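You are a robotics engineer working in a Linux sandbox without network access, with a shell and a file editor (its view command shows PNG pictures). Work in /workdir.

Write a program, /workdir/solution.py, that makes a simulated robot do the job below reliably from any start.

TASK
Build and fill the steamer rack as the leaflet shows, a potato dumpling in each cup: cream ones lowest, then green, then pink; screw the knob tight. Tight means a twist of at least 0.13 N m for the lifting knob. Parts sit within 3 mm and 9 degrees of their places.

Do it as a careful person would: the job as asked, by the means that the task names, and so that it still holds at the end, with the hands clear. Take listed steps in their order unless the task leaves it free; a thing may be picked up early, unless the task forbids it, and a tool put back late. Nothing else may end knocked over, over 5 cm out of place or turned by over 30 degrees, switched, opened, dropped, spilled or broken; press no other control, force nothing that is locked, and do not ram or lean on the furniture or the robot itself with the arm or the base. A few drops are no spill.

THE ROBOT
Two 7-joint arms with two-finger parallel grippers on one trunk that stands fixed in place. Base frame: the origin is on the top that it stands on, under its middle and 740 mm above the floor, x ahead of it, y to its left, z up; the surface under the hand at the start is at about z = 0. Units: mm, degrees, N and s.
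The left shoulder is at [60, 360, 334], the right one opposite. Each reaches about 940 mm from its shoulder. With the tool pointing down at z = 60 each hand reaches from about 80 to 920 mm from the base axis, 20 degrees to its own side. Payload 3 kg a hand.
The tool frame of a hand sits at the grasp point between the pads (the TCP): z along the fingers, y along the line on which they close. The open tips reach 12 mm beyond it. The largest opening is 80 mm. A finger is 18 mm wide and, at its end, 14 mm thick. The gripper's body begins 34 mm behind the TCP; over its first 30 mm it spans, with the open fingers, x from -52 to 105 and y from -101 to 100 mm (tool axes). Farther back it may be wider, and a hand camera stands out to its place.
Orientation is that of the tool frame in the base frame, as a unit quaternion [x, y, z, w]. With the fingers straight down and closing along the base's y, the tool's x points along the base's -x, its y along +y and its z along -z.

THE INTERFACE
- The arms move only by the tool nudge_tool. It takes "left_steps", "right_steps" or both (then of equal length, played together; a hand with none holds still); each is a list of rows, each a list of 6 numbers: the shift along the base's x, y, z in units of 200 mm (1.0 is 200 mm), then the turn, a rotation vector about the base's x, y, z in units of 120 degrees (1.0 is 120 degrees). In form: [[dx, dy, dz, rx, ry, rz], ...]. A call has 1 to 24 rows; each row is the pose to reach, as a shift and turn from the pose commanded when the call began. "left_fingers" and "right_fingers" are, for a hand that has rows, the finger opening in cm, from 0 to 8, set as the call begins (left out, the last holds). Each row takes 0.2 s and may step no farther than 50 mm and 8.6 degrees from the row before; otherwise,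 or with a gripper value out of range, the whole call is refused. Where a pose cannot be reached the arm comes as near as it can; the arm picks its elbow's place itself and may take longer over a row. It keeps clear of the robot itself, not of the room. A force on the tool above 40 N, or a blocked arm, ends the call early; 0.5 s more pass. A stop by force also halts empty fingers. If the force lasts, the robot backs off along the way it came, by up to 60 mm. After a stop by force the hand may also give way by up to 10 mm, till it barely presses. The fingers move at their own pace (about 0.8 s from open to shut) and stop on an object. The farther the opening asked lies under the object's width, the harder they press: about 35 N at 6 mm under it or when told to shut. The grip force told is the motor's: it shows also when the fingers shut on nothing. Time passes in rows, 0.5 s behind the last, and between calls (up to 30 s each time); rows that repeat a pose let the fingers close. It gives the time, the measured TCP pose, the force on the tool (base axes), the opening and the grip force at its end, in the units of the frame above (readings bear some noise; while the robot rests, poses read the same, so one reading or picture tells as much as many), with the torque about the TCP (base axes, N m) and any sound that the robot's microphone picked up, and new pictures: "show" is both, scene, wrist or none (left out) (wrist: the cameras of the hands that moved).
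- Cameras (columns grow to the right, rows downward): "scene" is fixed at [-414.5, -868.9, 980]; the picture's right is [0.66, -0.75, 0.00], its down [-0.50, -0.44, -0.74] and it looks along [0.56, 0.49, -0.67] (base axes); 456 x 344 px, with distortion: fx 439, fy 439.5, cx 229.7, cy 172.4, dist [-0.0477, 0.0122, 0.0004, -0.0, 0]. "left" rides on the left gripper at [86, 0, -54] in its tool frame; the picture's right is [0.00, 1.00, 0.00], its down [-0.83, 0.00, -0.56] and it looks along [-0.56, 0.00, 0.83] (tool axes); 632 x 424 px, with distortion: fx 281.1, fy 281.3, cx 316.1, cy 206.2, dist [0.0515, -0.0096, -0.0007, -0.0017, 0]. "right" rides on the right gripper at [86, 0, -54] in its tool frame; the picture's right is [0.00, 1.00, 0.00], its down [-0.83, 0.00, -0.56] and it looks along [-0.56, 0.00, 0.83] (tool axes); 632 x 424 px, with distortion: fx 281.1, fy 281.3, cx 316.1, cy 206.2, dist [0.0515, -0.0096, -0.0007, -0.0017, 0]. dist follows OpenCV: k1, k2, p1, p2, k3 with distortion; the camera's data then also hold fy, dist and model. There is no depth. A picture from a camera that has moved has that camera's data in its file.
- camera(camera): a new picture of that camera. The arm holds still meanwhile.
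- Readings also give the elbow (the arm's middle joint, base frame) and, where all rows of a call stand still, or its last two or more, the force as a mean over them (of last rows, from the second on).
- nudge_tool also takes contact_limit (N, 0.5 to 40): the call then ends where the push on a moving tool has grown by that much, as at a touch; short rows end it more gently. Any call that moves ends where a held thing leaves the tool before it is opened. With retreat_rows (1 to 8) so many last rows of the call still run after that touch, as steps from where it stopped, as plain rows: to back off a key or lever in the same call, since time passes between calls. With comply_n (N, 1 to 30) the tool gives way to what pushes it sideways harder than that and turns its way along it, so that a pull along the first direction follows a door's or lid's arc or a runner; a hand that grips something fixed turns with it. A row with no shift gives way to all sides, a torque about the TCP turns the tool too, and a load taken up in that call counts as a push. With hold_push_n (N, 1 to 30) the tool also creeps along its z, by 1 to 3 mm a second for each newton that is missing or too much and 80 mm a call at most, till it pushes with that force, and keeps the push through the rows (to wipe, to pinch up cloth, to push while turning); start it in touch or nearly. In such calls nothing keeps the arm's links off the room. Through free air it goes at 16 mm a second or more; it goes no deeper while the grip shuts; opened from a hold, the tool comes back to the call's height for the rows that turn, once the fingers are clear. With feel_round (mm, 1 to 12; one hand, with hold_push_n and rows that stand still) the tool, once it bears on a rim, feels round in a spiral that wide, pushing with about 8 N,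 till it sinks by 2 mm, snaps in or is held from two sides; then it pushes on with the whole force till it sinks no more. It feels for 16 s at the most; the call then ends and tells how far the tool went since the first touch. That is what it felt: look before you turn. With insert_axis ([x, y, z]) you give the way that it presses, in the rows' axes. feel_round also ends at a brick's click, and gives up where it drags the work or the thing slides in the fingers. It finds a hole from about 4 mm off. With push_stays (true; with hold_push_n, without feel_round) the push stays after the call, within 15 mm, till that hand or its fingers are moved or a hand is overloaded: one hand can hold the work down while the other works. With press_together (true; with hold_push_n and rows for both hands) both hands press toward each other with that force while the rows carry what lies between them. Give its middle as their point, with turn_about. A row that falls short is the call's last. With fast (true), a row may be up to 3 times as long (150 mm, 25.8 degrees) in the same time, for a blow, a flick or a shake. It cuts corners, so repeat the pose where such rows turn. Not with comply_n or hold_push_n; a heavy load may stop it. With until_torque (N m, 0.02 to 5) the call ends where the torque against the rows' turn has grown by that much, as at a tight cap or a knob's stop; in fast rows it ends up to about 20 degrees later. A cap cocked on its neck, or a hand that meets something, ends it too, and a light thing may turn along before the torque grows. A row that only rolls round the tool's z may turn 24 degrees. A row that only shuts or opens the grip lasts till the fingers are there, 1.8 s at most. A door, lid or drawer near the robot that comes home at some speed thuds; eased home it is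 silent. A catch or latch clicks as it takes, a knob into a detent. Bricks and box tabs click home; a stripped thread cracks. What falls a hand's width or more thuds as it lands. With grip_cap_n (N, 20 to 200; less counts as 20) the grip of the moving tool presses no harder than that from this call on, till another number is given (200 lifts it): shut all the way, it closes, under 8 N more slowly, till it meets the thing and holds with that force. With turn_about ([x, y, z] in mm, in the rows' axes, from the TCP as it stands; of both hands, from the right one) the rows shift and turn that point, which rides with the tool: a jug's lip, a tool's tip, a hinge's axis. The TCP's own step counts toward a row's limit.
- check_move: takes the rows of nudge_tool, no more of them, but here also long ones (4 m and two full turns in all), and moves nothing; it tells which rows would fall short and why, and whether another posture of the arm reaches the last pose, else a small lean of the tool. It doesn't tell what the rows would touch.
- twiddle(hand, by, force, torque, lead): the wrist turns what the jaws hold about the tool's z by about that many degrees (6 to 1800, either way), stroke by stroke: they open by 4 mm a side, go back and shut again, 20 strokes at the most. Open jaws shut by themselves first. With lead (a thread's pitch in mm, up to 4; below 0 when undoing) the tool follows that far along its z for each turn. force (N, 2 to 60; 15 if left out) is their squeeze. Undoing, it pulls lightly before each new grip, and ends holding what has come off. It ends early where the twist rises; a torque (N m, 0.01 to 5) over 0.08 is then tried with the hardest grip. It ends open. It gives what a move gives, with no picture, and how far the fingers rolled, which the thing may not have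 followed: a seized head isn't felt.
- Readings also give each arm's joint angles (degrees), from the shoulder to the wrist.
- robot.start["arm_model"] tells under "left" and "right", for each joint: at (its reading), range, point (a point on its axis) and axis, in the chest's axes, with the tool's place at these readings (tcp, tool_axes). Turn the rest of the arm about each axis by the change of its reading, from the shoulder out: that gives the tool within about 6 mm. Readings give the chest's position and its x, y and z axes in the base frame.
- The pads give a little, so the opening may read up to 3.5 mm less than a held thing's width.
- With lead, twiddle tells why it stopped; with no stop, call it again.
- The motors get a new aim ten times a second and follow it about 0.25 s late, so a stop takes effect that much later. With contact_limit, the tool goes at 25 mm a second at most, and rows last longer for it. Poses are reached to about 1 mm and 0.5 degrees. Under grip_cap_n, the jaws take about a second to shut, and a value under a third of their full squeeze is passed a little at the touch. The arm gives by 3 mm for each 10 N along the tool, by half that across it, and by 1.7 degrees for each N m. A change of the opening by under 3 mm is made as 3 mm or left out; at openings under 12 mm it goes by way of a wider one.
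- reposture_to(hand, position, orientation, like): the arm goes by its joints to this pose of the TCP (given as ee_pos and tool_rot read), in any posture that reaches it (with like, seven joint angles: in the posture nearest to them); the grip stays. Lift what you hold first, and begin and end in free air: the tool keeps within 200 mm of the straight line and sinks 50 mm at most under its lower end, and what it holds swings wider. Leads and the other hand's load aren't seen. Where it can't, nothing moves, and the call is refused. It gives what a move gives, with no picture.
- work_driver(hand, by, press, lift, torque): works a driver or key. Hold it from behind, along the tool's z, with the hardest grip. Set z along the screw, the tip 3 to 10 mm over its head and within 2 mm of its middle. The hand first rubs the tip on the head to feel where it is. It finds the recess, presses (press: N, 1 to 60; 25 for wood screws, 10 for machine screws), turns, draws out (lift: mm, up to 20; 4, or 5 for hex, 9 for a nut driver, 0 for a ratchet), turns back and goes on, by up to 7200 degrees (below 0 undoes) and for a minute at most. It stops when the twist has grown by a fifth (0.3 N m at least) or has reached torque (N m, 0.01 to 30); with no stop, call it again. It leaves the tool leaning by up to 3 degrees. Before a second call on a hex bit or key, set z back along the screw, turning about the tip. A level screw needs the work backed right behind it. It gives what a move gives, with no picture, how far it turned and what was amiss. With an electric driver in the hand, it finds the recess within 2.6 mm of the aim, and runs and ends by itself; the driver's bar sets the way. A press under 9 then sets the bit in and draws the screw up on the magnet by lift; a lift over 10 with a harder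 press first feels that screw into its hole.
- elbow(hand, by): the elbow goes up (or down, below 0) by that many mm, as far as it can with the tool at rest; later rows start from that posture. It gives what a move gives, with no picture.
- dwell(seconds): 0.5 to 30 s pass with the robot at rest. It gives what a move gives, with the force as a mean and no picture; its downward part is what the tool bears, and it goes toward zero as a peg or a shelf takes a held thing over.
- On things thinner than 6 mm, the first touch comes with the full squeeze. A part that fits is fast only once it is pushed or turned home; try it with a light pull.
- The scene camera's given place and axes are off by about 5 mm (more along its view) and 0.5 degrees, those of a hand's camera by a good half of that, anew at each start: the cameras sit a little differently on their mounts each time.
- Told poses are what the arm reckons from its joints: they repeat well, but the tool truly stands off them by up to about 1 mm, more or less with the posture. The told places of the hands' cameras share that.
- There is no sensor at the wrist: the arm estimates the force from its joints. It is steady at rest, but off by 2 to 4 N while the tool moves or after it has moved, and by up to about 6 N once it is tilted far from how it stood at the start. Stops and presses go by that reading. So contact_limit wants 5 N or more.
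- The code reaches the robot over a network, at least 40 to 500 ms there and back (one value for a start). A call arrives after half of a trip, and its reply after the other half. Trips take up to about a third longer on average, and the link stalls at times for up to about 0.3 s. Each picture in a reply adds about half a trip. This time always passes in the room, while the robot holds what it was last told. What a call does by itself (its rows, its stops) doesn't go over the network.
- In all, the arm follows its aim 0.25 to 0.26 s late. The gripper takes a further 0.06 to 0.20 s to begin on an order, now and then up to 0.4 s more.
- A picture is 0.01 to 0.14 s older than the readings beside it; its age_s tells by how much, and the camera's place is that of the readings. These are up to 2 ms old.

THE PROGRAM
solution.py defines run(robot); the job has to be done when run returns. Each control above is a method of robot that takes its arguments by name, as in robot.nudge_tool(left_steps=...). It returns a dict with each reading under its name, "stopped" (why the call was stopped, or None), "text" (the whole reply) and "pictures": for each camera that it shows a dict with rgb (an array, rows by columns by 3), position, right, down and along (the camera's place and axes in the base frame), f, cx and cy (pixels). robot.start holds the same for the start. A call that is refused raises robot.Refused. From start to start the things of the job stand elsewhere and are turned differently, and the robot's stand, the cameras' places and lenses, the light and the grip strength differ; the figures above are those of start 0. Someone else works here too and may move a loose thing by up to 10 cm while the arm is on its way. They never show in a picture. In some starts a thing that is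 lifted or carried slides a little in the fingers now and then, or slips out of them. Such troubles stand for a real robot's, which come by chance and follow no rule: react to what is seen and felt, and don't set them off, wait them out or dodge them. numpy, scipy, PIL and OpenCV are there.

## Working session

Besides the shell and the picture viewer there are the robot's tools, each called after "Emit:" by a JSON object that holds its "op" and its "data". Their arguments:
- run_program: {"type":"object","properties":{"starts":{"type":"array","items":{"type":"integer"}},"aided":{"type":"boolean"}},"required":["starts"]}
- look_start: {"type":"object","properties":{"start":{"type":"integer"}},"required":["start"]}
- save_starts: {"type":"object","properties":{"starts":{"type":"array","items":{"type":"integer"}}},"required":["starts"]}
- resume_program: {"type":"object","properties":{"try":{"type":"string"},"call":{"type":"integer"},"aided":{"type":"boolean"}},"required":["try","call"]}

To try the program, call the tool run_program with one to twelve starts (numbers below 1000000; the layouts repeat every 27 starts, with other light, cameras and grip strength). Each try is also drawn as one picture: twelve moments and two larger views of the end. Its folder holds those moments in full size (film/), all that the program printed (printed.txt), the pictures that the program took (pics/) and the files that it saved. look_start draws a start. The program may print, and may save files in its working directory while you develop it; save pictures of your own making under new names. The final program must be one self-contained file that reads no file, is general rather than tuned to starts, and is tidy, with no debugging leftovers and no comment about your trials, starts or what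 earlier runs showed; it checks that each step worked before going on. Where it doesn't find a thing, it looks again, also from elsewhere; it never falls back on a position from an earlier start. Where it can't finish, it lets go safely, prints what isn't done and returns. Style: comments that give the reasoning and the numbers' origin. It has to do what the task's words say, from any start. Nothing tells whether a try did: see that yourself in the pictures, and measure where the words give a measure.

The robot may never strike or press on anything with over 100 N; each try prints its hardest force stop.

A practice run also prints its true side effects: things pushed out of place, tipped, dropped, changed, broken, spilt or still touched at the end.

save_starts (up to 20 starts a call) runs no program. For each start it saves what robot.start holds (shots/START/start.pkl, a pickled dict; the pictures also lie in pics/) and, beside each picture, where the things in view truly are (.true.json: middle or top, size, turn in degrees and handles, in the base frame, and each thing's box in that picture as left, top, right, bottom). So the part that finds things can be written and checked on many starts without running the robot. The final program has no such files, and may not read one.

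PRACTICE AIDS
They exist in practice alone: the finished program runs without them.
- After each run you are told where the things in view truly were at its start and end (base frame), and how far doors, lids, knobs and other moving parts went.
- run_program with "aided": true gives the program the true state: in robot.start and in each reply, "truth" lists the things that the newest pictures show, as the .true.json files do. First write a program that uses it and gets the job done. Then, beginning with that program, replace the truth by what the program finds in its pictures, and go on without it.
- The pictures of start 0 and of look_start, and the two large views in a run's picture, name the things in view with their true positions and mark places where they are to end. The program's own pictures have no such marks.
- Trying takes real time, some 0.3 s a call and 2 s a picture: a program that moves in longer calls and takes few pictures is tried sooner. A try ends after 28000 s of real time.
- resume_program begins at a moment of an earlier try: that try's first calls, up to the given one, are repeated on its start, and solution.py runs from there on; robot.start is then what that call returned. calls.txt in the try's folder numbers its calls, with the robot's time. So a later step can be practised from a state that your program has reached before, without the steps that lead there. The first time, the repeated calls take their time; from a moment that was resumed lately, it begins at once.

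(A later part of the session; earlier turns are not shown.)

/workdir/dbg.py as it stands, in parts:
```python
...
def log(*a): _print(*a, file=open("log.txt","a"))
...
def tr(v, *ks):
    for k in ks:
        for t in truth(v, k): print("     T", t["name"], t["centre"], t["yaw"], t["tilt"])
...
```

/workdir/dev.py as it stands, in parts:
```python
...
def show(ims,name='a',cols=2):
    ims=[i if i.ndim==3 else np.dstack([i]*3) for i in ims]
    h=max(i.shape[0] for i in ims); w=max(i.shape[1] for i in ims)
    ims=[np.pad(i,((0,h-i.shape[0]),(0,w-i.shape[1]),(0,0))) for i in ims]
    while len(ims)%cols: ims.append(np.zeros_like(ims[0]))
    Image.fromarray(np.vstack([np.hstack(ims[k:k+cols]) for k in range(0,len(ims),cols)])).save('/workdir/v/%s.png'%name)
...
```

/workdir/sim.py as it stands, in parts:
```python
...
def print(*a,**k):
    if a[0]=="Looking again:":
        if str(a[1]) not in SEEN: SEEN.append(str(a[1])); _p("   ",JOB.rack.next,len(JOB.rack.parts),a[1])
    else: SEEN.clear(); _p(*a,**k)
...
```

Emit:
{"op": "run_program", "data": {"starts": [60,53,88,58,59,80,64,54], "aided": true}}

```text
start 60: the program ran to its end; ended at 1798 s after 1238 calls; force stops 0; side effects: none; picture: runs/041_start60/film.png
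truly, at the start (base frame, mm): steamer foot middle [337.0, -196.0, 94.0], turned -83.0 degrees; plain dumpling middle [272.0, -618.0, 25.0], turned -71.0 degrees; plain dumpling middle [409.0, -571.0, 25.0], turned -71.0 degrees; plain dumpling middle [341.0, -595.0, 25.0], turned -71.0 degrees; plain dumpling middle [228.0, -489.0, 25.0], turned -71.0 degrees; steamer tray middle [257.0, -20.0, 9.0], turned -88.0 degrees; spacer tube middle [186.0, -154.0, 14.0], turned -105.0 degrees; spinach dumpling middle [387.0, -507.0, 25.0], turned -71.0 degrees; spinach dumpling middle [342.0, -378.0, 25.0], turned -71.0 degrees; spinach dumpling middle [250.0, -554.0, 25.0], turned -71.0 degrees; spinach dumpling middle [318.0, -530.0, 25.0], turned -71.0 degrees; steamer tray middle [460.0, -10.0, 9.0], turned -104.0 degrees; spacer tube middle [206.0, -215.0, 14.0], turned -94.0 degrees; beet dumpling middle [296.0, -466.0, 25.0], turned -71.0 degrees; beet dumpling middle [364.0, -443.0, 25.0], turned -71.0 degrees; beet dumpling middle [206.0, -425.0, 25.0], turned -71.0 degrees
truly, at the end (base frame, mm): steamer foot middle [337.0, -196.0, 94.0], turned -83.0 degrees; plain dumpling middle [271.0, -620.0, 25.0], turned -56.0 degrees; plain dumpling middle [368.0, -577.0, 28.0], turned -61.0 degrees; plain dumpling middle [228.0, -490.0, 25.0], turned -71.0 degrees; steamer tray middle [179.0, 38.0, 9.0], turned -89.0 degrees; spacer tube middle [186.0, -154.0, 14.0], turned -105.0 degrees; spinach dumpling middle [385.0, -507.0, 25.0], turned -61.0 degrees; spinach dumpling middle [346.0, -375.0, 25.0], turned -82.0 degrees; spinach dumpling middle [249.0, -555.0, 25.0], turned -67.0 degrees; spinach dumpling middle [308.0, -530.0, 25.0], turned -63.0 degrees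; steamer tray middle [460.0, -10.0, 9.0], turned -104.0 degrees; spacer tube middle [206.0, -215.0, 14.0], turned -94.0 degrees; beet dumpling middle [294.0, -468.0, 25.0], turned -62.0 degrees; beet dumpling middle [441.0, -360.0, 14.0], turned -163.0 degrees; beet dumpling middle [206.0, -425.0, 25.0], turned -71.0 degrees; beet dumpling middle [274.0, -402.0, 25.0], turned -71.0 degrees

start 53: the program ran to its end; ended at 1797 s after 1194 calls; force stops 0; side effects: none; picture: runs/041_start53/film.png
truly, at the start (base frame, mm): steamer foot middle [329.0, -200.0, 94.0], turned -90.0 degrees; plain dumpling middle [272.0, -580.0, 25.0], turned -70.0 degrees; plain dumpling middle [408.0, -531.0, 25.0], turned -70.0 degrees; plain dumpling middle [340.0, -555.0, 25.0], turned -70.0 degrees; plain dumpling middle [226.0, -453.0, 25.0], turned -70.0 degrees; steamer tray middle [275.0, -20.0, 9.0], turned -82.0 degrees; spacer tube middle [197.0, -139.0, 14.0], turned -77.0 degrees; spinach dumpling middle [384.0, -467.0, 25.0], turned -70.0 degrees; spinach dumpling middle [337.0, -339.0, 25.0], turned -70.0 degrees; spinach dumpling middle [249.0, -517.0, 25.0], turned -70.0 degrees; spinach dumpling middle [317.0, -492.0, 25.0], turned -70.0 degrees; steamer tray middle [460.0, -10.0, 9.0], turned -104.0 degrees; spacer tube middle [230.0, -189.0, 14.0], turned -83.0 degrees; beet dumpling middle [293.0, -428.0, 25.0], turned -70.0 degrees; beet dumpling middle [361.0, -403.0, 25.0], turned -70.0 degrees; beet dumpling middle [202.0, -389.0, 25.0], turned -70.0 degrees
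truly, at the end (base frame, mm): steamer foot middle [329.0, -200.0, 94.0], turned -90.0 degrees; plain dumpling middle [264.0, -595.0, 25.0], turned -62.0 degrees; plain dumpling middle [407.0, -532.0, 25.0], turned -69.0 degrees; plain dumpling middle [355.0, -529.0, 25.0], turned -69.0 degrees; plain dumpling middle [226.0, -453.0, 25.0], turned -70.0 degrees; steamer tray middle [274.0, -21.0, 9.0], turned -82.0 degrees; spacer tube middle [197.0, -139.0, 14.0], turned -77.0 degrees; spinach dumpling middle [386.0, -467.0, 25.0], turned -82.0 degrees; spinach dumpling middle [334.0, -342.0, 25.0], turned -17.0 degrees; spinach dumpling middle [245.0, -514.0, 25.0], turned -53.0 degrees; spinach dumpling middle [313.0, -492.0, 25.0], turned -41.0 degrees; steamer tray middle [460.0, -10.0, 9.0], turned -104.0 degrees; spacer tube middle [230.0, -189.0, 14.0], turned -83.0 degrees; beet dumpling middle [289.0, -429.0, 25.0], turned -79.0 degrees; beet dumpling middle [361.0, -403.0, 24.0], turned -23.0 degrees; beet dumpling middle [202.0, -389.0, 25.0], turned -70.0 degrees

start 88: the program ran to its end; ended at 1750 s after 1332 calls; force stops 0; side effects: none; picture: runs/041_start88/film.png
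truly, at the start (base frame, mm): steamer foot middle [393.0, -225.0, 94.0], turned -108.0 degrees; plain dumpling middle [223.0, -590.0, 25.0], turned -101.0 degrees; plain dumpling middle [365.0, -617.0, 25.0], turned -101.0 degrees; plain dumpling middle [294.0, -603.0, 25.0], turned -101.0 degrees; plain dumpling middle [249.0, -456.0, 25.0], turned -101.0 degrees; steamer tray middle [267.0, -36.0, 9.0], turned -89.0 degrees; spacer tube middle [273.0, -258.0, 14.0], turned -66.0 degrees; spinach dumpling middle [378.0, -550.0, 25.0], turned -101.0 degrees; spinach dumpling middle [404.0, -417.0, 25.0], turned -101.0 degrees; spinach dumpling middle [236.0, -523.0, 25.0], turned -101.0 degrees; spinach dumpling middle [307.0, -537.0, 25.0], turned -101.0 degrees; steamer tray middle [455.0, -20.0, 9.0], turned -103.0 degrees; spacer tube middle [221.0, -159.0, 14.0], turned -110.0 degrees; beet dumpling middle [320.0, -470.0, 25.0], turned -101.0 degrees; beet dumpling middle [391.0, -484.0, 25.0], turned -101.0 degrees; beet dumpling middle [262.0, -389.0, 25.0], turned -101.0 degrees
truly, at the end (base frame, mm): steamer foot middle [393.0, -225.0, 94.0], turned -108.0 degrees; plain dumpling middle [221.0, -591.0, 25.0], turned -98.0 degrees; plain dumpling middle [364.0, -618.0, 25.0], turned -75.0 degrees; plain dumpling middle [292.0, -606.0, 25.0], turned -77.0 degrees; plain dumpling middle [249.0, -456.0, 25.0], turned -101.0 degrees; steamer tray middle [267.0, -36.0, 9.0], turned -89.0 degrees; spacer tube middle [273.0, -258.0, 14.0], turned -66.0 degrees; spinach dumpling middle [378.0, -553.0, 25.0], turned -95.0 degrees; spinach dumpling middle [403.0, -417.0, 25.0], turned -90.0 degrees; spinach dumpling middle [237.0, -523.0, 25.0], turned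 -101.0 degrees; spinach dumpling middle [305.0, -538.0, 25.0], turned -93.0 degrees; steamer tray middle [455.0, -20.0, 9.0], turned -103.0 degrees; spacer tube middle [221.0, -159.0, 14.0], turned -110.0 degrees; beet dumpling middle [319.0, -470.0, 25.0], turned -125.0 degrees; beet dumpling middle [390.0, -485.0, 25.0], turned -95.0 degrees; beet dumpling middle [262.0, -390.0, 25.0], turned -101.0 degrees

start 58: the program ran to its end; ended at 1049 s after 730 calls; force stops 0; side effects: none; picture: runs/041_start58/film.png
truly, at the start (base frame, mm): steamer foot middle [338.0, -215.0, 94.0], turned -77.0 degrees; plain dumpling middle [261.0, -599.0, 25.0], turned -76.0 degrees; plain dumpling middle [400.0, -563.0, 25.0], turned -76.0 degrees; plain dumpling middle [331.0, -581.0, 25.0], turned -76.0 degrees; plain dumpling middle [227.0, -467.0, 25.0], turned -76.0 degrees; steamer tray middle [275.0, -20.0, 9.0], turned -82.0 degrees; spacer tube middle [180.0, -158.0, 14.0], turned -94.0 degrees; spinach dumpling middle [383.0, -497.0, 25.0], turned -76.0 degrees; spinach dumpling middle [349.0, -366.0, 25.0], turned -76.0 degrees; spinach dumpling middle [244.0, -533.0, 25.0], turned -76.0 degrees; spinach dumpling middle [314.0, -515.0, 25.0], turned -76.0 degrees; steamer tray middle [465.0, -17.0, 9.0], turned -100.0 degrees; spacer tube middle [223.0, -156.0, 14.0], turned -100.0 degrees; beet dumpling middle [297.0, -449.0, 25.0], turned -76.0 degrees; beet dumpling middle [366.0, -431.0, 25.0], turned -76.0 degrees; beet dumpling middle [210.0, -402.0, 25.0], turned -76.0 degrees
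truly, at the end (base frame, mm): steamer foot middle [338.0, -215.0, 94.0], turned -77.0 degrees; plain dumpling middle [261.0, -599.0, 25.0], turned -76.0 degrees; plain dumpling middle [397.0, -565.0, 25.0], turned -86.0 degrees; plain dumpling middle [331.0, -582.0, 25.0], turned -68.0 degrees; plain dumpling middle [227.0, -467.0, 25.0], turned -76.0 degrees; steamer tray middle [275.0, -20.0, 9.0], turned -82.0 degrees; spacer tube middle [180.0, -158.0, 14.0], turned -94.0 degrees; spinach dumpling middle [383.0, -498.0, 25.0], turned -57.0 degrees; spinach dumpling middle [349.0, -366.0, 25.0], turned -76.0 degrees; spinach dumpling middle [244.0, -533.0, 25.0], turned -76.0 degrees; spinach dumpling middle [314.0, -515.0, 25.0], turned -76.0 degrees; steamer tray middle [465.0, -17.0, 9.0], turned -100.0 degrees; spacer tube middle [223.0, -156.0, 14.0], turned -100.0 degrees; beet dumpling middle [297.0, -449.0, 25.0], turned -76.0 degrees; beet dumpling middle [366.0, -432.0, 25.0], turned -76.0 degrees; beet dumpling middle [210.0, -402.0, 25.0], turned -76.0 degrees

start 59: the program ran to its end; ended at 2070 s after 1269 calls; force stops 0; side effects: none; picture: runs/041_start59/film.png
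truly, at the start (base frame, mm): steamer foot middle [328.0, -199.0, 94.0], turned -88.0 degrees; plain dumpling middle [230.0, -583.0, 25.0], turned -92.0 degrees; plain dumpling middle [374.0, -589.0, 25.0], turned -92.0 degrees; plain dumpling middle [302.0, -586.0, 25.0], turned -92.0 degrees; plain dumpling middle [235.0, -448.0, 25.0], turned -92.0 degrees; steamer tray middle [257.0, -28.0, 9.0], turned -86.0 degrees; spacer tube middle [198.0, -143.0, 14.0], turned -112.0 degrees; spinach dumpling middle [376.0, -521.0, 25.0], turned -92.0 degrees; spinach dumpling middle [382.0, -385.0, 25.0], turned -92.0 degrees; spinach dumpling middle [232.0, -516.0, 25.0], turned -92.0 degrees; spinach dumpling middle [304.0, -518.0, 25.0], turned -92.0 degrees; steamer tray middle [460.0, -10.0, 9.0], turned -104.0 degrees; spacer tube middle [177.0, -195.0, 14.0], turned -92.0 degrees; beet dumpling middle [307.0, -450.0, 25.0], turned -92.0 degrees; beet dumpling middle [379.0, -453.0, 25.0], turned -92.0 degrees; beet dumpling middle [238.0, -380.0, 25.0], turned -92.0 degrees
truly, at the end (base frame, mm): steamer foot middle [328.0, -199.0, 94.0], turned -88.0 degrees; plain dumpling middle [234.0, -551.0, 29.0], turned 29.0 degrees; plain dumpling middle [371.0, -588.0, 25.0], turned -98.0 degrees; plain dumpling middle [300.0, -588.0, 25.0], turned -101.0 degrees; plain dumpling middle [235.0, -448.0, 25.0], turned -92.0 degrees; steamer tray middle [169.0, -28.0, 9.0], turned -86.0 degrees; spacer tube middle [198.0, -143.0, 14.0], turned -112.0 degrees; spinach dumpling middle [374.0, -521.0, 25.0], turned -75.0 degrees; spinach dumpling middle [381.0, -384.0, 25.0], turned -83.0 degrees; spinach dumpling middle [233.0, -510.0, 25.0], turned -92.0 degrees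; spinach dumpling middle [303.0, -518.0, 25.0], turned -114.0 degrees; steamer tray middle [460.0, -10.0, 9.0], turned -104.0 degrees; spacer tube middle [177.0, -195.0, 14.0], turned -92.0 degrees; beet dumpling middle [308.0, -452.0, 25.0], turned -89.0 degrees; beet dumpling middle [377.0, -454.0, 25.0], turned -79.0 degrees; beet dumpling middle [238.0, -380.0, 25.0], turned -92.0 degrees

start 80: the program ran to its end; ended at 1711 s after 1308 calls; force stops 0; side effects: none; picture: runs/041_start80/film.png
truly, at the start (base frame, mm): steamer foot middle [329.0, -200.0, 94.0], turned -90.0 degrees; plain dumpling middle [272.0, -580.0, 25.0], turned -70.0 degrees; plain dumpling middle [408.0, -531.0, 25.0], turned -70.0 degrees; plain dumpling middle [340.0, -555.0, 25.0], turned -70.0 degrees; plain dumpling middle [226.0, -453.0, 25.0], turned -70.0 degrees; steamer tray middle [275.0, -20.0, 9.0], turned -82.0 degrees; spacer tube middle [197.0, -139.0, 14.0], turned -77.0 degrees; spinach dumpling middle [384.0, -467.0, 25.0], turned -70.0 degrees; spinach dumpling middle [337.0, -339.0, 25.0], turned -70.0 degrees; spinach dumpling middle [249.0, -517.0, 25.0], turned -70.0 degrees; spinach dumpling middle [317.0, -492.0, 25.0], turned -70.0 degrees; steamer tray middle [460.0, -10.0, 9.0], turned -104.0 degrees; spacer tube middle [230.0, -189.0, 14.0], turned -83.0 degrees; beet dumpling middle [293.0, -428.0, 25.0], turned -70.0 degrees; beet dumpling middle [361.0, -403.0, 25.0], turned -70.0 degrees; beet dumpling middle [202.0, -389.0, 25.0], turned -70.0 degrees
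truly, at the end (base frame, mm): steamer foot middle [329.0, -200.0, 94.0], turned -90.0 degrees; plain dumpling middle [269.0, -582.0, 25.0], turned -65.0 degrees; plain dumpling middle [403.0, -536.0, 25.0], turned -47.0 degrees; plain dumpling middle [337.0, -557.0, 25.0], turned -82.0 degrees; plain dumpling middle [226.0, -453.0, 25.0], turned -70.0 degrees; steamer tray middle [274.0, -20.0, 9.0], turned -82.0 degrees; spacer tube middle [197.0, -139.0, 14.0], turned -77.0 degrees; spinach dumpling middle [236.0, -218.0, 19.0], turned 48.0 degrees; spinach dumpling middle [242.0, -515.0, 25.0], turned -63.0 degrees; spinach dumpling middle [314.0, -493.0, 25.0], turned -88.0 degrees; steamer tray middle [460.0, -10.0, 9.0], turned -104.0 degrees; spacer tube middle [230.0, -188.0, 14.0], turned -83.0 degrees; beet dumpling middle [294.0, -427.0, 25.0], turned -66.0 degrees; beet dumpling middle [446.0, -243.0, 15.0], turned 147.0 degrees; beet dumpling middle [202.0, -389.0, 25.0], turned -70.0 degrees; beet dumpling middle [270.0, -364.0, 25.0], turned -70.0 degrees

start 64: the program ran to its end; ended at 1742 s after 1315 calls; force stops 0; side effects: none; picture: runs/041_start64/film.png
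truly, at the start (base frame, mm): steamer foot middle [396.0, -215.0, 94.0], turned -102.0 degrees; plain dumpling middle [270.0, -609.0, 25.0], turned -72.0 degrees; plain dumpling middle [406.0, -564.0, 25.0], turned -72.0 degrees; plain dumpling middle [338.0, -587.0, 25.0], turned -72.0 degrees; plain dumpling middle [227.0, -480.0, 25.0], turned -72.0 degrees; steamer tray middle [261.0, -19.0, 9.0], turned -95.0 degrees; spacer tube middle [181.0, -221.0, 14.0], turned -92.0 degrees; spinach dumpling middle [385.0, -499.0, 25.0], turned -72.0 degrees; spinach dumpling middle [342.0, -370.0, 25.0], turned -72.0 degrees; spinach dumpling middle [248.0, -545.0, 25.0], turned -72.0 degrees; spinach dumpling middle [317.0, -522.0, 25.0], turned -72.0 degrees; steamer tray middle [474.0, -21.0, 9.0], turned -106.0 degrees; spacer tube middle [238.0, -151.0, 14.0], turned -76.0 degrees; beet dumpling middle [295.0, -458.0, 25.0], turned -72.0 degrees; beet dumpling middle [364.0, -435.0, 25.0], turned -72.0 degrees; beet dumpling middle [205.0, -416.0, 25.0], turned -72.0 degrees
truly, at the end (base frame, mm): steamer foot middle [396.0, -215.0, 94.0], turned -102.0 degrees; plain dumpling middle [264.0, -609.0, 25.0], turned -37.0 degrees; plain dumpling middle [393.0, -570.0, 25.0], turned -80.0 degrees; plain dumpling middle [338.0, -586.0, 25.0], turned -37.0 degrees; plain dumpling middle [239.0, -453.0, 25.0], turned -72.0 degrees; steamer tray middle [261.0, -19.0, 9.0], turned -95.0 degrees; spacer tube middle [181.0, -221.0, 14.0], turned -92.0 degrees; spinach dumpling middle [385.0, -503.0, 25.0], turned -22.0 degrees; spinach dumpling middle [342.0, -372.0, 25.0], turned -56.0 degrees; spinach dumpling middle [246.0, -548.0, 25.0], turned -57.0 degrees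; spinach dumpling middle [312.0, -520.0, 25.0], turned -107.0 degrees; steamer tray middle [473.0, -20.0, 9.0], turned -105.0 degrees; spacer tube middle [238.0, -151.0, 14.0], turned -76.0 degrees; beet dumpling middle [294.0, -461.0, 24.0], turned -68.0 degrees; beet dumpling middle [363.0, -439.0, 25.0], turned -65.0 degrees; beet dumpling middle [206.0, -416.0, 25.0], turned -72.0 degrees

start 54: the program ran to its end; ended at 1899 s after 1215 calls; force stops 1, the hardest at 40 N; side effects: steam spinach2 broken; picture: runs/041_start54/film.png
truly, at the start (base frame, mm): steamer foot middle [384.0, -209.0, 94.0], turned -96.0 degrees; plain dumpling middle [233.0, -556.0, 25.0], turned -93.0 degrees; plain dumpling middle [377.0, -563.0, 25.0], turned -93.0 degrees; plain dumpling middle [305.0, -559.0, 25.0], turned -93.0 degrees; plain dumpling middle [240.0, -420.0, 25.0], turned -93.0 degrees; steamer tray middle [253.0, -23.0, 9.0], turned -80.0 degrees; spacer tube middle [209.0, -146.0, 14.0], turned -120.0 degrees; spinach dumpling middle [380.0, -495.0, 25.0], turned -93.0 degrees; spinach dumpling middle [387.0, -359.0, 25.0], turned -93.0 degrees; spinach dumpling middle [237.0, -488.0, 25.0], turned -93.0 degrees; spinach dumpling middle [309.0, -492.0, 25.0], turned -93.0 degrees; steamer tray middle [459.0, -21.0, 9.0], turned -95.0 degrees; spacer tube middle [203.0, -202.0, 14.0], turned -116.0 degrees; beet dumpling middle [312.0, -424.0, 25.0], turned -93.0 degrees; beet dumpling middle [384.0, -427.0, 25.0], turned -93.0 degrees; beet dumpling middle [243.0, -352.0, 25.0], turned -93.0 degrees
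truly, at the end (base frame, mm): steamer foot middle [384.0, -209.0, 94.0], turned -96.0 degrees; plain dumpling middle [232.0, -550.0, 25.0], turned -93.0 degrees; plain dumpling middle [373.0, -561.0, 25.0], turned -71.0 degrees; plain dumpling middle [303.0, -559.0, 25.0], turned -51.0 degrees; plain dumpling middle [240.0, -420.0, 25.0], turned -93.0 degrees; steamer tray middle [253.0, -23.0, 9.0], turned -80.0 degrees; spacer tube middle [209.0, -146.0, 14.0], turned -120.0 degrees; spinach dumpling middle [381.0, -496.0, 25.0], turned -75.0 degrees; spinach dumpling middle [388.0, -362.0, 25.0], turned -102.0 degrees; spinach dumpling middle [236.0, -491.0, 25.0], turned -108.0 degrees; spinach dumpling middle [306.0, -490.0, 25.0], turned -143.0 degrees; steamer tray middle [460.0, -21.0, 9.0], turned -94.0 degrees; spacer tube middle [203.0, -202.0, 14.0], turned -116.0 degrees; beet dumpling middle [384.0, -428.0, 25.0], turned -101.0 degrees; beet dumpling middle [268.0, -466.0, 29.0], turned 41.0 degrees; beet dumpling middle [243.0, -353.0, 25.0], turned -93.0 degrees
```

```bash
cd /workdir; cat > t33.py <<'E'
import glob,sys,numpy as np
np.set_printoptions(suppress=True,precision=1,linewidth=220)
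R=[]
for f in sorted(glob.glob('runs/%s*/log.txt'%sys.argv[1])):
    o=[l.strip()[:50] for l in open(f) if l.startswith(('gone','trouble','bias'))]; print(f[5:16],o)
    R+=[[int(f[14:16]),*map(float,l.split()[1:])] for l in open(f) if l.startswith('T ')]
R=np.array(R)
st,T,dp,pitch,phi=R[:,:5].T; off=R[:,5:8]; w0,stops,s1,s2=R[:,8:12].T; tr=R[:,12:28]; W,G=tr[:,::2],tr[:,1::2]
r1,t1,r2,t2,r3,t3=R[:,28:31],R[:,31],R[:,32:35],R[:,35],R[:,36:39],R[:,39]
miss=r1[:,2]<-20; drop=(r2[:,2]<-20)&~miss; ok=~miss&~drop
trig=((W<T[:,None]-1.0)|(W>T[:,None]+1.0)|(G>4.5))[:,:6].any(1)
if __name__=='__main__':
  for a,b in sorted(set(zip(T,dp))):
    m=(T==a)&(dp==b); k=m&ok
    print(a,b,'n',m.sum(),'miss',(m&miss).sum(),'drop',(m&drop).sum(),'trig',(m&trig).sum(),'stops',(m&(stops>0)).sum(),'flags',s1[m].sum(),s2[m].sum(),'force pct',np.percentile(G[m,4:6].mean(1),[3,10,50,90,100]),
      '\n   tilt in hand',np.percentile(t2[k],[50,80,95,100]),'slide z',np.percentile(r2[k,2],[0,5,50]),'release',np.percentile(np.hypot(*r3[k,:2].T),[50,80,95,100]),'tilt after',np.percentile(t3[k],[50,95,100]))
  for i in np.flatnonzero(~ok|trig): print('MD '[0 if miss[i] else 1 if drop[i] else 2],R[i,:5],off[i],' '.join('%.1f/%.1f'%p for p in zip(W[i],G[i])),r1[i],t1[i],r2[i])
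E
python t33.py 041
```

```text
041_start53 ['bias [ 0.  -0.2  0. ]', 'trouble the cream dumpling is not where it was', 'gone cream 0', 'trouble the pink dumpling is not where it was']
041_start54 ['bias [ 0.   -0.02  0.  ]', 'trouble the pink dumpling is not where it was', 'trouble the pink dumpling is not where it was']
041_start58 ['bias [ 0.   -1.07  0.  ]', 'trouble there is no clear way', 'trouble there is no clear way', 'trouble there is no clear way', 'trouble there is no clear way', 'trouble there is no clear way', 'trouble there is no clear way', 'trouble there is no clear way']
041_start59 ['trouble the tray is not where it was', 'bias [0. 0. 0.]', 'gone cream 0', 'trouble the cream dumpling is not where it was']
041_start60 ['trouble the tray is not where it was', 'bias [0. 0. 0.]', 'trouble the cream dumpling is not where it was']
041_start64 ['bias [0.   0.44 0.  ]', 'gone cream 0']
041_start80 ['trouble a move was cut short: stopped in row 5 (ri', 'bias [0. 0. 0.]', 'trouble the pink dumpling is not where it was', 'trouble the green dumpling is not where it was']
041_start88 ['bias [ 0.   -0.56  0.  ]']
36.0 4.5 n 117 miss 4 drop 2 trig 12 stops 4 flags 0.0 1.0 force pct [0.5 0.9 1.4 2.  2.6] 
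   tilt in hand [0. 1. 1. 3.] slide z [-2.8 -1.1 -0.5] release [ 1.3  3.5  6.6 15.5] tilt after [0. 0. 0.]
37.0 0.0 n 115 miss 9 drop 0 trig 5 stops 2 flags 0.0 0.0 force pct [0.1 0.4 1.  1.4 1.6] 
   tilt in hand [0. 0. 1. 5.] slide z [-4.5 -1.  -0.5] release [1.3 2.3 3.8 6.5] tilt after [0. 0. 0.]
37.0 4.5 n 233 miss 30 drop 1 trig 14 stops 8 flags 0.0 1.0 force pct [0.1 0.3 1.1 1.6 2.2] 
   tilt in hand [0. 0. 1. 2.] slide z [-5.4 -1.1 -0.5] release [ 1.4  3.6  6.4 12.2] tilt after [0. 0. 0.]
  [ 53.   36.    4.5 -45.    7.3] [-0.3  0.   4.2] 36.3/0.3 34.3/2.3 34.3/2.3 34.3/2.0 34.3/1.8 34.3/2.6 34.3/1.9 34.3/2.1 [-0.6 -0.5 -0.6] 0.0 [-0.3  0.2 -0.5]
  [ 53.   37.    4.5 -15.  -10.5] [-0.8  0.8  2.6] 29.7/8.8 36.6/0.1 36.6/0.7 37.0/0.8 37.0/1.2 37.0/1.7 37.0/1.2 37.0/1.0 [-1.8 -1.5 -1.3] 0.0 [-1.7 -2.  -1. ]
  [ 53.   37.    4.5 -45.   -9.1] [-1.1  0.3  5. ] 37.3/0.3 38.3/0.1 37.0/0.3 37.0/0.4 37.0/0.3 37.0/0.4 37.0/0.5 37.0/0.9 [ 0.8  0.2 -1.1] 0.0 [ 0.   0.1 -0.4]
M [ 53.   37.    4.5 -25.    2.9] [-1.9  0.1  3.6] 37.3/0.2 37.3/0.1 37.3/0.9 37.3/0.5 37.3/0.2 37.3/0.4 37.3/0.1 37.3/0.1 [  0.4   0.1 -34.8] 0.0 [  0.4   0.1 -34.8]
  [ 53.   37.    0.  -25.  -14.4] [-3.7 -0.4  7.2] 29.7/10.8 37.3/1.3 37.3/0.8 37.3/1.0 37.3/0.7 37.3/0.8 37.3/0.7 37.3/0.6 [-0.7 -0.4 -0.5] 0.0 [ 0.2  0.4 -0.8]
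M [ 53.   37.    4.5 -25.   11. ] [-2.4  0.7  4. ] 37.3/0.6 37.3/1.6 37.0/0.7 37.0/1.0 37.0/1.4 37.0/1.5 37.0/1.5 37.0/1.5 [-43.1 -86.9 -34.2] 0.0 [-43.1 -86.9 -34.2]
M [ 54.   37.    4.5 -35.   15.4] [-1.7  0.4  3.3] 37.4/1.0 35.3/2.3 37.1/0.5 37.1/0.1 37.1/0.0 37.1/0.0 37.1/0.0 37.1/0.0 [ -2.6  -0.2 -35.5] 0.0 [ -2.6  -0.2 -35.5]
M [ 54.   37.    4.5 -15.    6.9] [-1.1 -0.1  2.8] 37.1/0.0 37.4/0.2 37.1/0.1 37.1/0.0 37.1/0.0 37.1/0.1 37.1/0.1 37.1/0.1 [  0.4   0.5 -34.7] 0.0 [  0.4   0.5 -34.7]
M [ 54.   37.    4.5 -45.   -5.2] [-1.4 -0.2  4.4] 37.4/0.0 37.4/0.3 37.4/0.0 37.4/0.1 37.4/0.0 37.4/0.0 37.4/0.0 37.4/0.0 [  0.2  -0.4 -34.6] 0.0 [  0.2  -0.4 -34.6]
  [ 54.   37.    4.5 -45.   -6. ] [-1.3  0.1  4.7] 37.4/0.0 35.3/1.5 35.7/0.2 35.7/1.4 35.7/1.4 35.7/2.0 35.7/1.8 35.7/1.4 [ 0.4  0.1 -0.8] 0.0 [-0.5  0.1 -0.2]
  [ 54.   36.    4.5 -15.    4.9] [-2.   0.2  3.4] 36.4/0.6 34.3/2.1 34.3/3.0 34.3/2.0 34.3/1.9 34.3/2.7 34.3/2.0 34.3/2.2 [-0.1 -0.5 -0.3] 0.0 [-0.4  0.   0.4]
M [ 54.   37.    4.5 -45.   -9.7] [-1.2  0.2  5. ] 37.4/0.7 37.4/0.5 37.4/0.7 37.4/0.4 37.4/0.2 37.4/0.9 37.1/0.1 37.1/0.1 [  1.2  -0.8 -34.1] 0.0 [  1.2  -0.8 -34.1]
M [ 54.   37.    4.5 -25.    5.1] [-2.5  0.6  2.7] 37.1/0.1 37.1/0.1 37.1/0.0 37.1/0.1 37.1/0.1 37.1/0.0 37.1/0.1 37.1/0.1 [ -0.1  -1.4 -35.1] 0.0 [ -0.1  -1.4 -35.1]
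M [ 54.   37.    0.  -35.   -2.5] [-4.6 -0.2  7.2] 37.1/0.0 37.1/0.1 37.1/0.1 37.1/0.0 37.1/0.0 37.1/0.0 37.1/0.0 37.1/0.0 [  0.    1.  -35.2] 0.0 [  0.    1.  -35.2]
M [ 54.   37.    4.5 -25.    7.1] [-2.1 -0.3  4. ] 37.1/0.1 37.1/0.2 37.1/0.1 37.1/0.0 37.1/0.1 37.1/0.0 37.1/0.0 37.1/0.0 [  0.1  -0.2 -34.9] 0.0 [  0.1  -0.2 -34.9]
M [ 54.   37.    4.5 -25.    9. ] [-2.   0.1  3.9] 37.1/0.1 37.4/0.5 37.1/0.1 37.1/0.0 37.1/0.1 37.1/0.0 37.1/0.1 37.1/0.1 [  0.2   0.8 -34.9] 0.0 [  0.2   0.8 -34.9]
M [ 54.   37.    0.  -25.    7.2] [-3.6 -0.   6.7] 37.1/0.0 37.4/0.8 37.4/0.4 37.1/0.1 37.1/0.1 37.1/0.1 37.1/0.1 37.1/0.1 [  1.5   0.  -35.1] 0.0 [  1.5   0.  -35.1]
M [ 54.   37.    4.5 -35.   -5.6] [-1.4  0.2  4.4] 37.4/0.9 36.8/1.4 36.8/1.0 36.8/0.9 36.8/1.1 36.8/1.0 36.8/1.5 36.8/1.5 [  0.7  -0.5 -34.6] 0.0 [  0.7  -0.5 -34.6]
M [ 54.   36.    4.5 -15.   17.2] [-0.9  0.6  3.2] 36.4/1.9 35.7/3.0 35.3/2.4 35.3/2.3 35.3/2.4 35.3/2.9 35.3/1.5 35.3/1.5 [ -0.1  -1.2 -34.5] 0.0 [ -0.1  -1.2 -34.5]
M [ 54.   37.    4.5 -35.  -10.6] [-1.7  0.2  3.4] 37.4/1.2 37.4/0.3 37.4/0.2 37.4/0.0 37.4/0.0 37.4/0.1 37.4/0.1 37.4/0.1 [  0.8  -1.3 -35.1] 0.0 [  0.8  -1.3 -35.1]
M [ 54.   36.    4.5 -25.   -4. ] [-1.7  0.2  3.1] 36.4/0.7 36.0/0.1 36.0/0.0 36.0/0.1 36.0/0.0 36.0/0.1 36.0/0.0 36.0/0.0 [ -1.   -0.9 -35.1] 0.0 [ -1.   -0.9 -35.1]
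  [ 58.   36.    4.5 -25.   11.2] [-1.8  0.4  3.4] 30.7/9.4 36.5/1.2 36.3/1.1 36.3/1.8 36.1/0.6 36.1/0.9 36.1/1.0 36.1/1.0 [-2.5 -0.4 -0.7] 0.0 [-2.3  0.1 -0.9]
  [ 58.   37.    4.5 -25.    8.5] [-2.1 -0.4  4.2] 37.4/6.3 37.4/0.0 37.4/1.1 37.2/1.1 37.2/1.1 37.2/1.0 37.2/0.5 37.2/0.3 [-0.4  0.1 -0.9] 0.0 [-0.8 -0.2 -0.1]
  [ 58.   37.    4.5 -35.   -9. ] [-1.9 -0.8  3.4] 32.3/11.8 37.7/1.1 37.2/1.1 37.2/0.9 37.2/0.7 37.2/0.7 37.2/0.7 37.2/1.0 [-1.7 -0.2 -0.4] 0.0 [-1.1 -0.3 -0.7]
M [ 59.   37.    4.5 -35.   -4. ] [-1.5  0.3  4.8] 37.4/1.5 37.1/1.0 37.4/2.1 37.7/1.6 37.7/2.4 37.4/1.8 37.1/0.0 37.1/0.0 [ -0.7  -2.3 -34.1] 0.0 [ -0.7  -2.3 -34.1]
  [ 59.   36.    4.5 -45.  -16.3] [-0.  -0.2  3.2] 36.8/3.0 37.1/4.5 37.1/3.5 36.5/1.9 36.5/1.8 36.5/0.8 36.5/1.7 36.5/1.8 [ 2.3 -1.6 -0.3] 0.0 [ 1.7 -1.6 -1. ]
  [ 59.   37.    4.5 -15.    6.3] [-1.2  0.3  3.4] 37.4/0.0 36.8/7.0 37.1/0.0 37.4/1.4 37.4/1.3 37.4/1.3 37.4/1.0 37.4/2.0 [ 1.1 -0.6 -0.4] 0.0 [ 1.3 -0.2 -0.3]
  [ 59.   36.    4.5 -35.  -13.3] [-1.5 -0.2  3.8] 36.5/2.2 37.1/4.3 36.5/2.2 36.5/0.8 36.2/1.7 36.2/1.1 36.2/1.1 36.2/1.8 [0.3 0.5 0. ] 0.0 [-0.4  0.3 -0.4]
  [ 59.   37.    0.  -25.  -16.5] [-3.7 -0.5  7.1] 37.4/1.4 38.3/4.4 37.4/1.2 37.4/0.7 37.4/0.3 37.4/1.2 37.4/1.6 37.4/1.2 [ 0.2  0.7 -0.3] 0.0 [ 0.   0.6 -0.4]
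  [ 59.   37.    0.  -25.   17.8] [-3.8  0.   7.4] 31.0/12.9 37.4/3.2 37.1/1.5 37.1/1.6 37.1/1.7 37.1/1.3 37.1/1.9 37.1/1.3 [ 0.   0.  -0.1] 0.0 [-0.5 -0.3 -0.3]
M [ 59.   37.    4.5 -15.    6.5] [-0.8  0.   3.3] 37.4/1.1 37.4/1.1 37.1/0.3 37.1/0.7 37.4/0.8 37.1/0.9 37.1/0.1 37.1/0.1 [  6.3  30.9 -30.9] 104.0 [  6.3  30.9 -30.9]
M [ 59.   36.    4.5 -25.  -11.5] [-1.5 -0.3  3.3] 36.5/1.7 36.2/1.2 36.2/1.3 36.2/2.0 36.2/0.9 36.2/1.8 36.2/0.7 36.2/0.7 [-72.4 -68.1 -35.5] 0.0 [-72.4 -68.1 -35.5]
M [ 59.   37.    4.5 -45.   14. ] [-1.2  0.2  4.8] 32.8/18.7 38.0/4.2 37.1/2.4 37.1/1.2 37.1/1.5 37.1/1.2 37.1/1.3 37.1/1.3 [143.8  -3.4 -34.6] 0.0 [143.8  -3.4 -34.6]
M [ 59.   37.    0.  -15.    6.1] [-2.6  0.4  7.4] 37.1/0.1 37.4/1.2 37.4/1.3 37.4/1.1 37.4/1.5 37.4/0.7 37.4/1.7 37.4/1.7 [ -0.1  -0.1 -35.2] 0.0 [ -0.1  -0.1 -35.2]
  [ 60.   37.    4.5 -35.   -3.7] [-1.1  0.2  4. ] 37.5/0.5 34.2/4.2 37.0/0.4 37.2/0.9 37.2/1.7 37.2/0.9 37.2/1.4 37.2/1.2 [ 1.  -1.1 -0.2] 0.0 [ 0.7 -1.4 -0.8]
M [ 60.   37.    4.5 -35.    6.6] [-1.8  0.4  3.7] 36.8/0.1 36.8/0.2 36.8/0.4 36.8/0.1 36.8/0.1 36.8/0.1 36.8/0.0 36.8/0.0 [ -0.9  -1.9 -34.5] 0.0 [ -0.9  -1.9 -34.5]
M [ 60.   36.    4.5 -45.    3.6] [-1.4 -0.8  4.1] 36.5/0.0 36.0/0.1 36.0/0.1 36.0/0.1 36.0/0.0 36.0/0.1 36.0/0.1 36.0/0.1 [  0.6  -0.7 -34.6] 0.0 [  0.6  -0.7 -34.6]
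M [ 60.   37.    4.5 -15.   14.4] [-1.   0.2  3.1] 37.2/0.2 36.8/0.2 36.8/0.0 36.8/0.1 36.8/0.0 36.8/0.1 36.8/0.0 36.8/0.0 [ -3.7  -0.9 -35.5] 0.0 [ -3.7  -0.9 -35.5]
M [ 60.   37.    0.  -25.   11.4] [-3.9 -0.1  7.5] 36.8/0.1 36.8/0.0 36.8/0.1 36.8/0.0 36.8/0.0 36.8/0.1 36.8/0.0 36.8/0.0 [  1.4  -1.3 -35.4] 0.0 [  1.4  -1.3 -35.4]
M [ 60.   37.    4.5 -45.   16.8] [-1.4  0.5  3.8] 36.8/0.1 36.8/0.5 36.8/0.2 36.8/0.3 36.8/0.4 36.8/0.7 36.8/0.1 36.8/0.1 [ 33.7  27.4 -31.7] 141.0 [ 33.7  27.4 -31.7]
  [ 60.   37.    0.  -25.   16.9] [-3.8  0.6  7.7] 30.5/12.0 37.0/1.2 37.0/1.0 37.0/1.0 37.0/1.2 37.0/0.9 37.0/1.7 37.0/0.9 [-0.3 -1.6 -0.9] 0.0 [-0.3 -0.9 -0.7]
M [ 60.   37.    4.5 -15.   -8. ] [-1.2 -0.5  3.4] 37.0/0.4 37.2/0.8 37.0/0.4 37.0/0.1 37.0/0.1 37.0/0.1 37.0/0.1 37.0/0.1 [ -0.9  -1.1 -34.3] 0.0 [ -0.9  -1.1 -34.3]
M [ 60.   37.    4.5 -45.    2. ] [-1.8 -0.4  4.7] 37.2/0.1 37.2/0.1 37.2/0.1 37.0/0.0 37.2/0.1 37.2/0.1 37.0/0.0 37.0/0.0 [  0.1  -1.  -34.2] 0.0 [  0.1  -1.  -34.2]
M [ 60.   37.    0.  -45.    0.3] [-4.4 -0.   7.9] 37.2/0.0 37.2/0.1 37.2/0.1 37.2/0.1 37.0/0.1 37.0/0.1 37.0/0.0 37.0/0.0 [ -0.3   0.  -34.5] 0.0 [ -0.3   0.  -34.5]
M [ 60.   37.    4.5 -35.  -12.1] [-1.2  0.   3.3] 37.0/0.2 37.0/0.0 37.0/0.0 37.0/0.1 37.0/0.2 37.0/0.1 37.0/0.0 37.0/0.0 [ -1.7  -1.3 -35.5] 0.0 [ -1.7  -1.3 -35.5]
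M [ 60.   37.    4.5 -45.   10. ] [-0.9  0.3  4.2] 37.0/0.0 37.0/0.1 37.0/0.1 37.0/0.1 37.0/0.1 37.0/0.1 37.0/0.1 37.0/0.1 [  1.2  -0.8 -34.9] 0.0 [  1.2  -0.8 -34.9]
M [ 60.   37.    0.  -15.   -9.4] [-1.8 -0.4  7.6] 37.0/0.1 37.0/0.7 37.0/0.4 37.0/0.4 37.0/0.4 37.0/0.1 37.0/0.1 37.0/0.1 [ -0.7  -1.2 -34.3] 0.0 [ -0.7  -1.2 -34.3]
M [ 60.   37.    4.5 -35.   15.1] [-2.  -1.   3.6] 37.0/0.0 37.0/0.7 37.0/0.5 37.0/0.2 37.0/0.5 37.0/0.3 37.0/0.2 37.0/0.2 [ 19.5 -63.3 -33.9] 0.0 [ 19.5 -63.3 -33.9]
  [ 60.   36.    4.5 -25.   -5.4] [-2.4 -0.3  3.1] 36.2/1.3 34.2/2.9 33.8/3.6 36.5/1.1 36.5/1.2 36.5/1.9 36.5/1.2 36.5/1.0 [ 1.2 -0.7 -1.1] 0.0 [ 1.  -0.7 -0.9]
M [ 60.   37.    0.  -25.   -9.3] [-4.  -0.7  7.4] 37.0/0.1 37.2/0.8 37.0/0.6 37.0/0.0 37.0/0.2 37.0/0.3 37.0/0.1 37.0/0.1 [  1.9   1.6 -35.3] 0.0 [  1.9   1.6 -35.3]
  [ 60.   37.    4.5 -45.   15.3] [-0.7  0.6  4.3] 37.2/0.6 36.0/3.7 36.0/2.8 35.8/2.6 35.8/2.5 35.8/1.8 35.8/1.9 35.8/2.2 [ 3.3 -1.2 -0.8] 0.0 [ 2.5 -0.3 -0.2]
  [ 60.   37.    4.5 -45.    0.9] [-1.3 -0.5  4.5] 47.0/0.0 36.8/0.8 37.0/0.8 37.2/2.3 37.0/1.6 37.0/1.8 37.0/2.0 37.0/2.3 [-0.4 -0.4 -0.5] 0.0 [-0.4 -0.3 -0.5]
  [ 64.   36.    4.5 -35.    8.5] [-2.4 -0.4  4.2] 32.4/20.9 36.2/1.4 36.2/1.1 36.2/0.4 36.2/0.9 36.2/0.8 36.2/0.7 36.2/0.9 [-1.  -0.1 -0.4] 0.0 [-1.1  0.1 -0.9]
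M [ 64.   37.    4.5 -25.   10.6] [-2.2 -0.4  3.2] 37.3/0.4 37.3/0.7 37.3/0.5 37.0/0.1 37.0/0.2 37.0/0.6 37.0/0.0 37.0/0.0 [ -0.2   1.  -34.8] 0.0 [ -0.2   1.  -34.8]
  [ 64.   37.    4.5 -35.   -8.9] [-1.7 -0.5  4.2] 37.5/0.8 37.8/0.8 30.5/12.5 36.7/1.0 36.7/0.4 36.7/0.5 36.7/0.5 36.7/0.8 [ 0.6  0.8 -0.5] 0.0 [ 0.8  0.2 -0.5]
M [ 64.   37.    4.5 -25.    4.9] [-1.8 -0.1  3. ] 37.3/0.1 37.5/0.4 37.5/0.4 37.5/0.4 37.5/0.6 37.5/0.0 37.3/0.2 37.3/0.2 [  0.   -0.8 -34.9] 0.0 [  0.   -0.8 -34.9]
  [ 64.   36.    4.5 -25.   12.2] [-2.2  0.1  3.6] 30.5/15.0 35.9/1.5 35.9/1.2 35.9/1.0 35.9/0.5 35.9/1.4 35.9/1.2 35.9/1.2 [ 0.9 -0.2 -0.6] 0.0 [ 0.1 -0.3 -0.5]
M [ 64.   37.    0.  -35.   -7.4] [-3.8 -0.1  6.7] 36.7/0.1 36.7/0.2 36.7/0.5 36.7/0.1 36.7/0.0 36.7/0.0 36.7/0.1 36.7/0.1 [  0.6  -1.2 -35.3] 0.0 [  0.6  -1.2 -35.3]
M [ 64.   37.    4.5 -35.   -3.9] [-1.6  0.3  4.4] 36.7/0.0 36.7/0.2 36.7/0.0 36.7/0.0 36.7/0.1 36.7/0.0 36.7/0.0 36.7/0.0 [  0.3  -1.4 -34.4] 0.0 [  0.3  -1.4 -34.4]
M [ 64.   37.    4.5 -15.    9.2] [-0.9 -0.3  3.3] 37.0/0.0 37.3/0.9 37.0/0.6 37.0/0.1 37.0/0.1 37.0/0.0 37.0/0.1 37.0/0.1 [  0.5  -0.6 -34.2] 0.0 [  0.5  -0.6 -34.2]
M [ 64.  37.   0. -25.  -8.] [-3.8 -0.5  7.8] 37.3/0.3 37.3/0.6 37.3/0.1 37.3/0.6 37.3/0.8 37.3/0.1 37.3/0.1 37.3/0.1 [  1.4  -1.6 -34.5] 0.0 [  1.4  -1.6 -34.5]
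  [ 80.   36.    4.5 -45.  -13.2] [-1.1  0.3  4.3] 37.4/1.0 36.1/1.3 36.1/1.2 36.1/0.9 36.1/1.1 36.1/1.0 36.1/2.0 36.1/1.4 [ 2.1  0.1 -0.6] 0.0 [ 1.8  0.  -0.8]
M [ 80.   37.    4.5 -35.   14.4] [-1.5 -0.3  4.2] 37.4/0.3 37.4/0.7 37.4/0.2 37.2/0.1 37.2/0.6 37.2/0.3 37.2/0.1 37.2/0.1 [  0.5   1.4 -34.6] 0.0 [  0.5   1.4 -34.6]
M [ 80.   37.    4.5 -15.    2.6] [-0.6  0.2  3. ] 37.4/0.1 37.4/0.0 37.4/0.0 37.4/0.0 37.4/0.1 37.4/0.1 37.4/0.0 37.4/0.0 [  0.5   0.4 -34.8] 0.0 [  0.5   0.4 -34.8]
M [ 80.   37.    4.5 -15.    4.2] [-1.9  0.1  3.3] 37.2/0.1 37.2/0.4 37.2/0.1 37.2/0.0 37.2/0.1 37.2/0.1 37.2/0.0 37.2/0.0 [  0.3   0.2 -34.3] 0.0 [  0.3   0.2 -34.3]
  [ 80.   37.    4.5 -25.  -13.2] [-2.1 -0.5  3.1] 36.8/11.8 37.0/0.4 37.0/1.1 37.0/1.2 37.0/1.3 37.0/1.6 37.0/1.1 37.0/1.3 [-1.9  1.3 -0.6] 0.0 [-2.1  1.1 -0.4]
  [ 80.   36.    4.5 -35.  -18. ] [-1.4  0.6  3.9] 36.4/1.8 37.5/5.3 36.4/1.7 36.4/1.6 36.4/2.2 36.4/2.1 36.4/1.9 36.4/1.7 [ 1.7 -1.6  0. ] 0.0 [ 1.7 -1.  -0.7]
D [ 80.   37.    4.5 -45.  -17. ] [-1.4 -0.   3.3] 37.4/1.9 37.9/3.6 37.2/1.2 37.2/1.4 37.2/1.3 37.2/1.5 37.2/1.6 36.9/0.1 [ 1.4  0.  -0.6] 0.0 [ 11.5  67.9 -98.7]
D [ 80.   36.    4.5 -15.    5.2] [-1.2  0.1  2.8] 36.4/1.5 36.4/1.2 36.3/1.4 36.4/1.7 36.4/1.5 36.4/1.8 36.3/0.5 36.0/0.1 [-0.7 -0.2 -0.7] 0.0 [-38.  -88.2 -34.9]
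M [ 80.   37.    4.5 -25.    5.9] [-2.2  0.1  3.5] 37.4/0.0 37.4/0.4 37.4/0.0 37.4/0.0 37.4/0.0 37.4/0.0 37.4/0.0 37.4/0.0 [  0.1  -0.9 -35. ] 0.0 [  0.1  -0.9 -35. ]
  [ 88.   37.    0.  -15.   -1.8] [-2.2  0.4  7. ] 37.3/0.1 37.4/1.0 31.4/11.8 37.0/0.0 37.4/1.3 37.4/1.1 37.4/1.3 37.3/0.9 [ 0.4  0.5 -1.1] 0.0 [-0.3  0.1 -1.2]
  [ 88.   36.    4.5 -45.   14.9] [-1.  -0.   4.9] 36.6/2.2 37.1/4.3 36.6/2.2 36.5/1.4 36.6/1.9 36.6/1.5 36.6/2.0 36.5/1.8 [ 2.5 -1.3 -0.3] 0.0 [ 2.6 -1.6 -2.1]
  [ 88.   37.    4.5 -15.    8.1] [-0.9  0.5  4. ] 30.7/10.5 37.4/1.9 37.4/1.1 37.1/1.1 37.1/1.1 37.1/0.4 37.1/0.7 37.1/0.8 [ 0.5 -0.4 -0.9] 0.0 [ 0.5 -0.2 -0.4]
D [ 88.   36.    4.5 -25.    4.8] [-1.5 -0.7  3.1] 36.5/0.6 36.6/1.6 36.5/1.7 36.5/1.1 36.5/1.1 36.5/1.2 36.5/0.7 36.2/0.0 [-0.7  1.1 -0.6] 0.0 [ -4.9   8.3 -35.2]
  [ 88.   36.    4.5 -45.   17.5] [-0.6 -0.2  4.4] 36.6/1.9 37.6/4.7 36.6/1.8 36.6/1.8 36.6/2.3 36.6/1.9 36.6/1.0 36.6/2.0 [-1.2 -1.5 -0.6] 0.0 [-1.4 -2.1 -0.3]
```

```bash
cd /workdir; ls runs/041_start54/pics | head -5; python - <<'E'
import numpy as np,glob
from PIL import Image
from dev import show
ims=[]
for f in sorted(glob.glob('runs/041*')):
    x=np.loadtxt(f+'/arm.txt'); calls=[l.split() for l in open(f+'/calls.txt')]
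    cams=[int(c[0]) for c in calls if c[-1]=='camera']; pics=sorted(glob.glob(f+'/pics/*right.png'))
    for k in range(2,len(x)-1):
        if 34<x[k,19]<39 and x[k,20]>0.6 and x[k+1,19]>44 and x[k,4]>55 and x[k,4]-x[k-1,4]>30:
            n=int(x[k,0])+1; i=cams.index(n); print(f,n,x[k,1],x[k,19:21],len(cams),len(pics),pics[i+len(pics)-len(cams)][-16:])
            ims.append(np.array(Image.open(pics[i+len(pics)-len(cams)]).convert('RGB'))[60:400,140:490])
show(ims,cols=3)
E
```

```text
000_left.json
000_left.png
000_right.json
000_right.png
000_scene.json
runs/041_start53 1186 1785.9 [37.   1.5] 246 247 cs/992_right.png
runs/041_start54 1118 1747.7 [36.8  1.5] 246 247 cs/904_right.png
runs/041_start54 1134 1772.3 [35.3  1.5] 246 247 cs/913_right.png
runs/041_start59 1232 2014.5 [36.2  0.7] 260 261 cs/961_right.png
runs/041_start59 1250 2041.0 [37.1  1.3] 260 261 cs/977_right.png
runs/041_start59 1266 2065.2 [37.4  1.7] 260 261 cs/997_right.png
```

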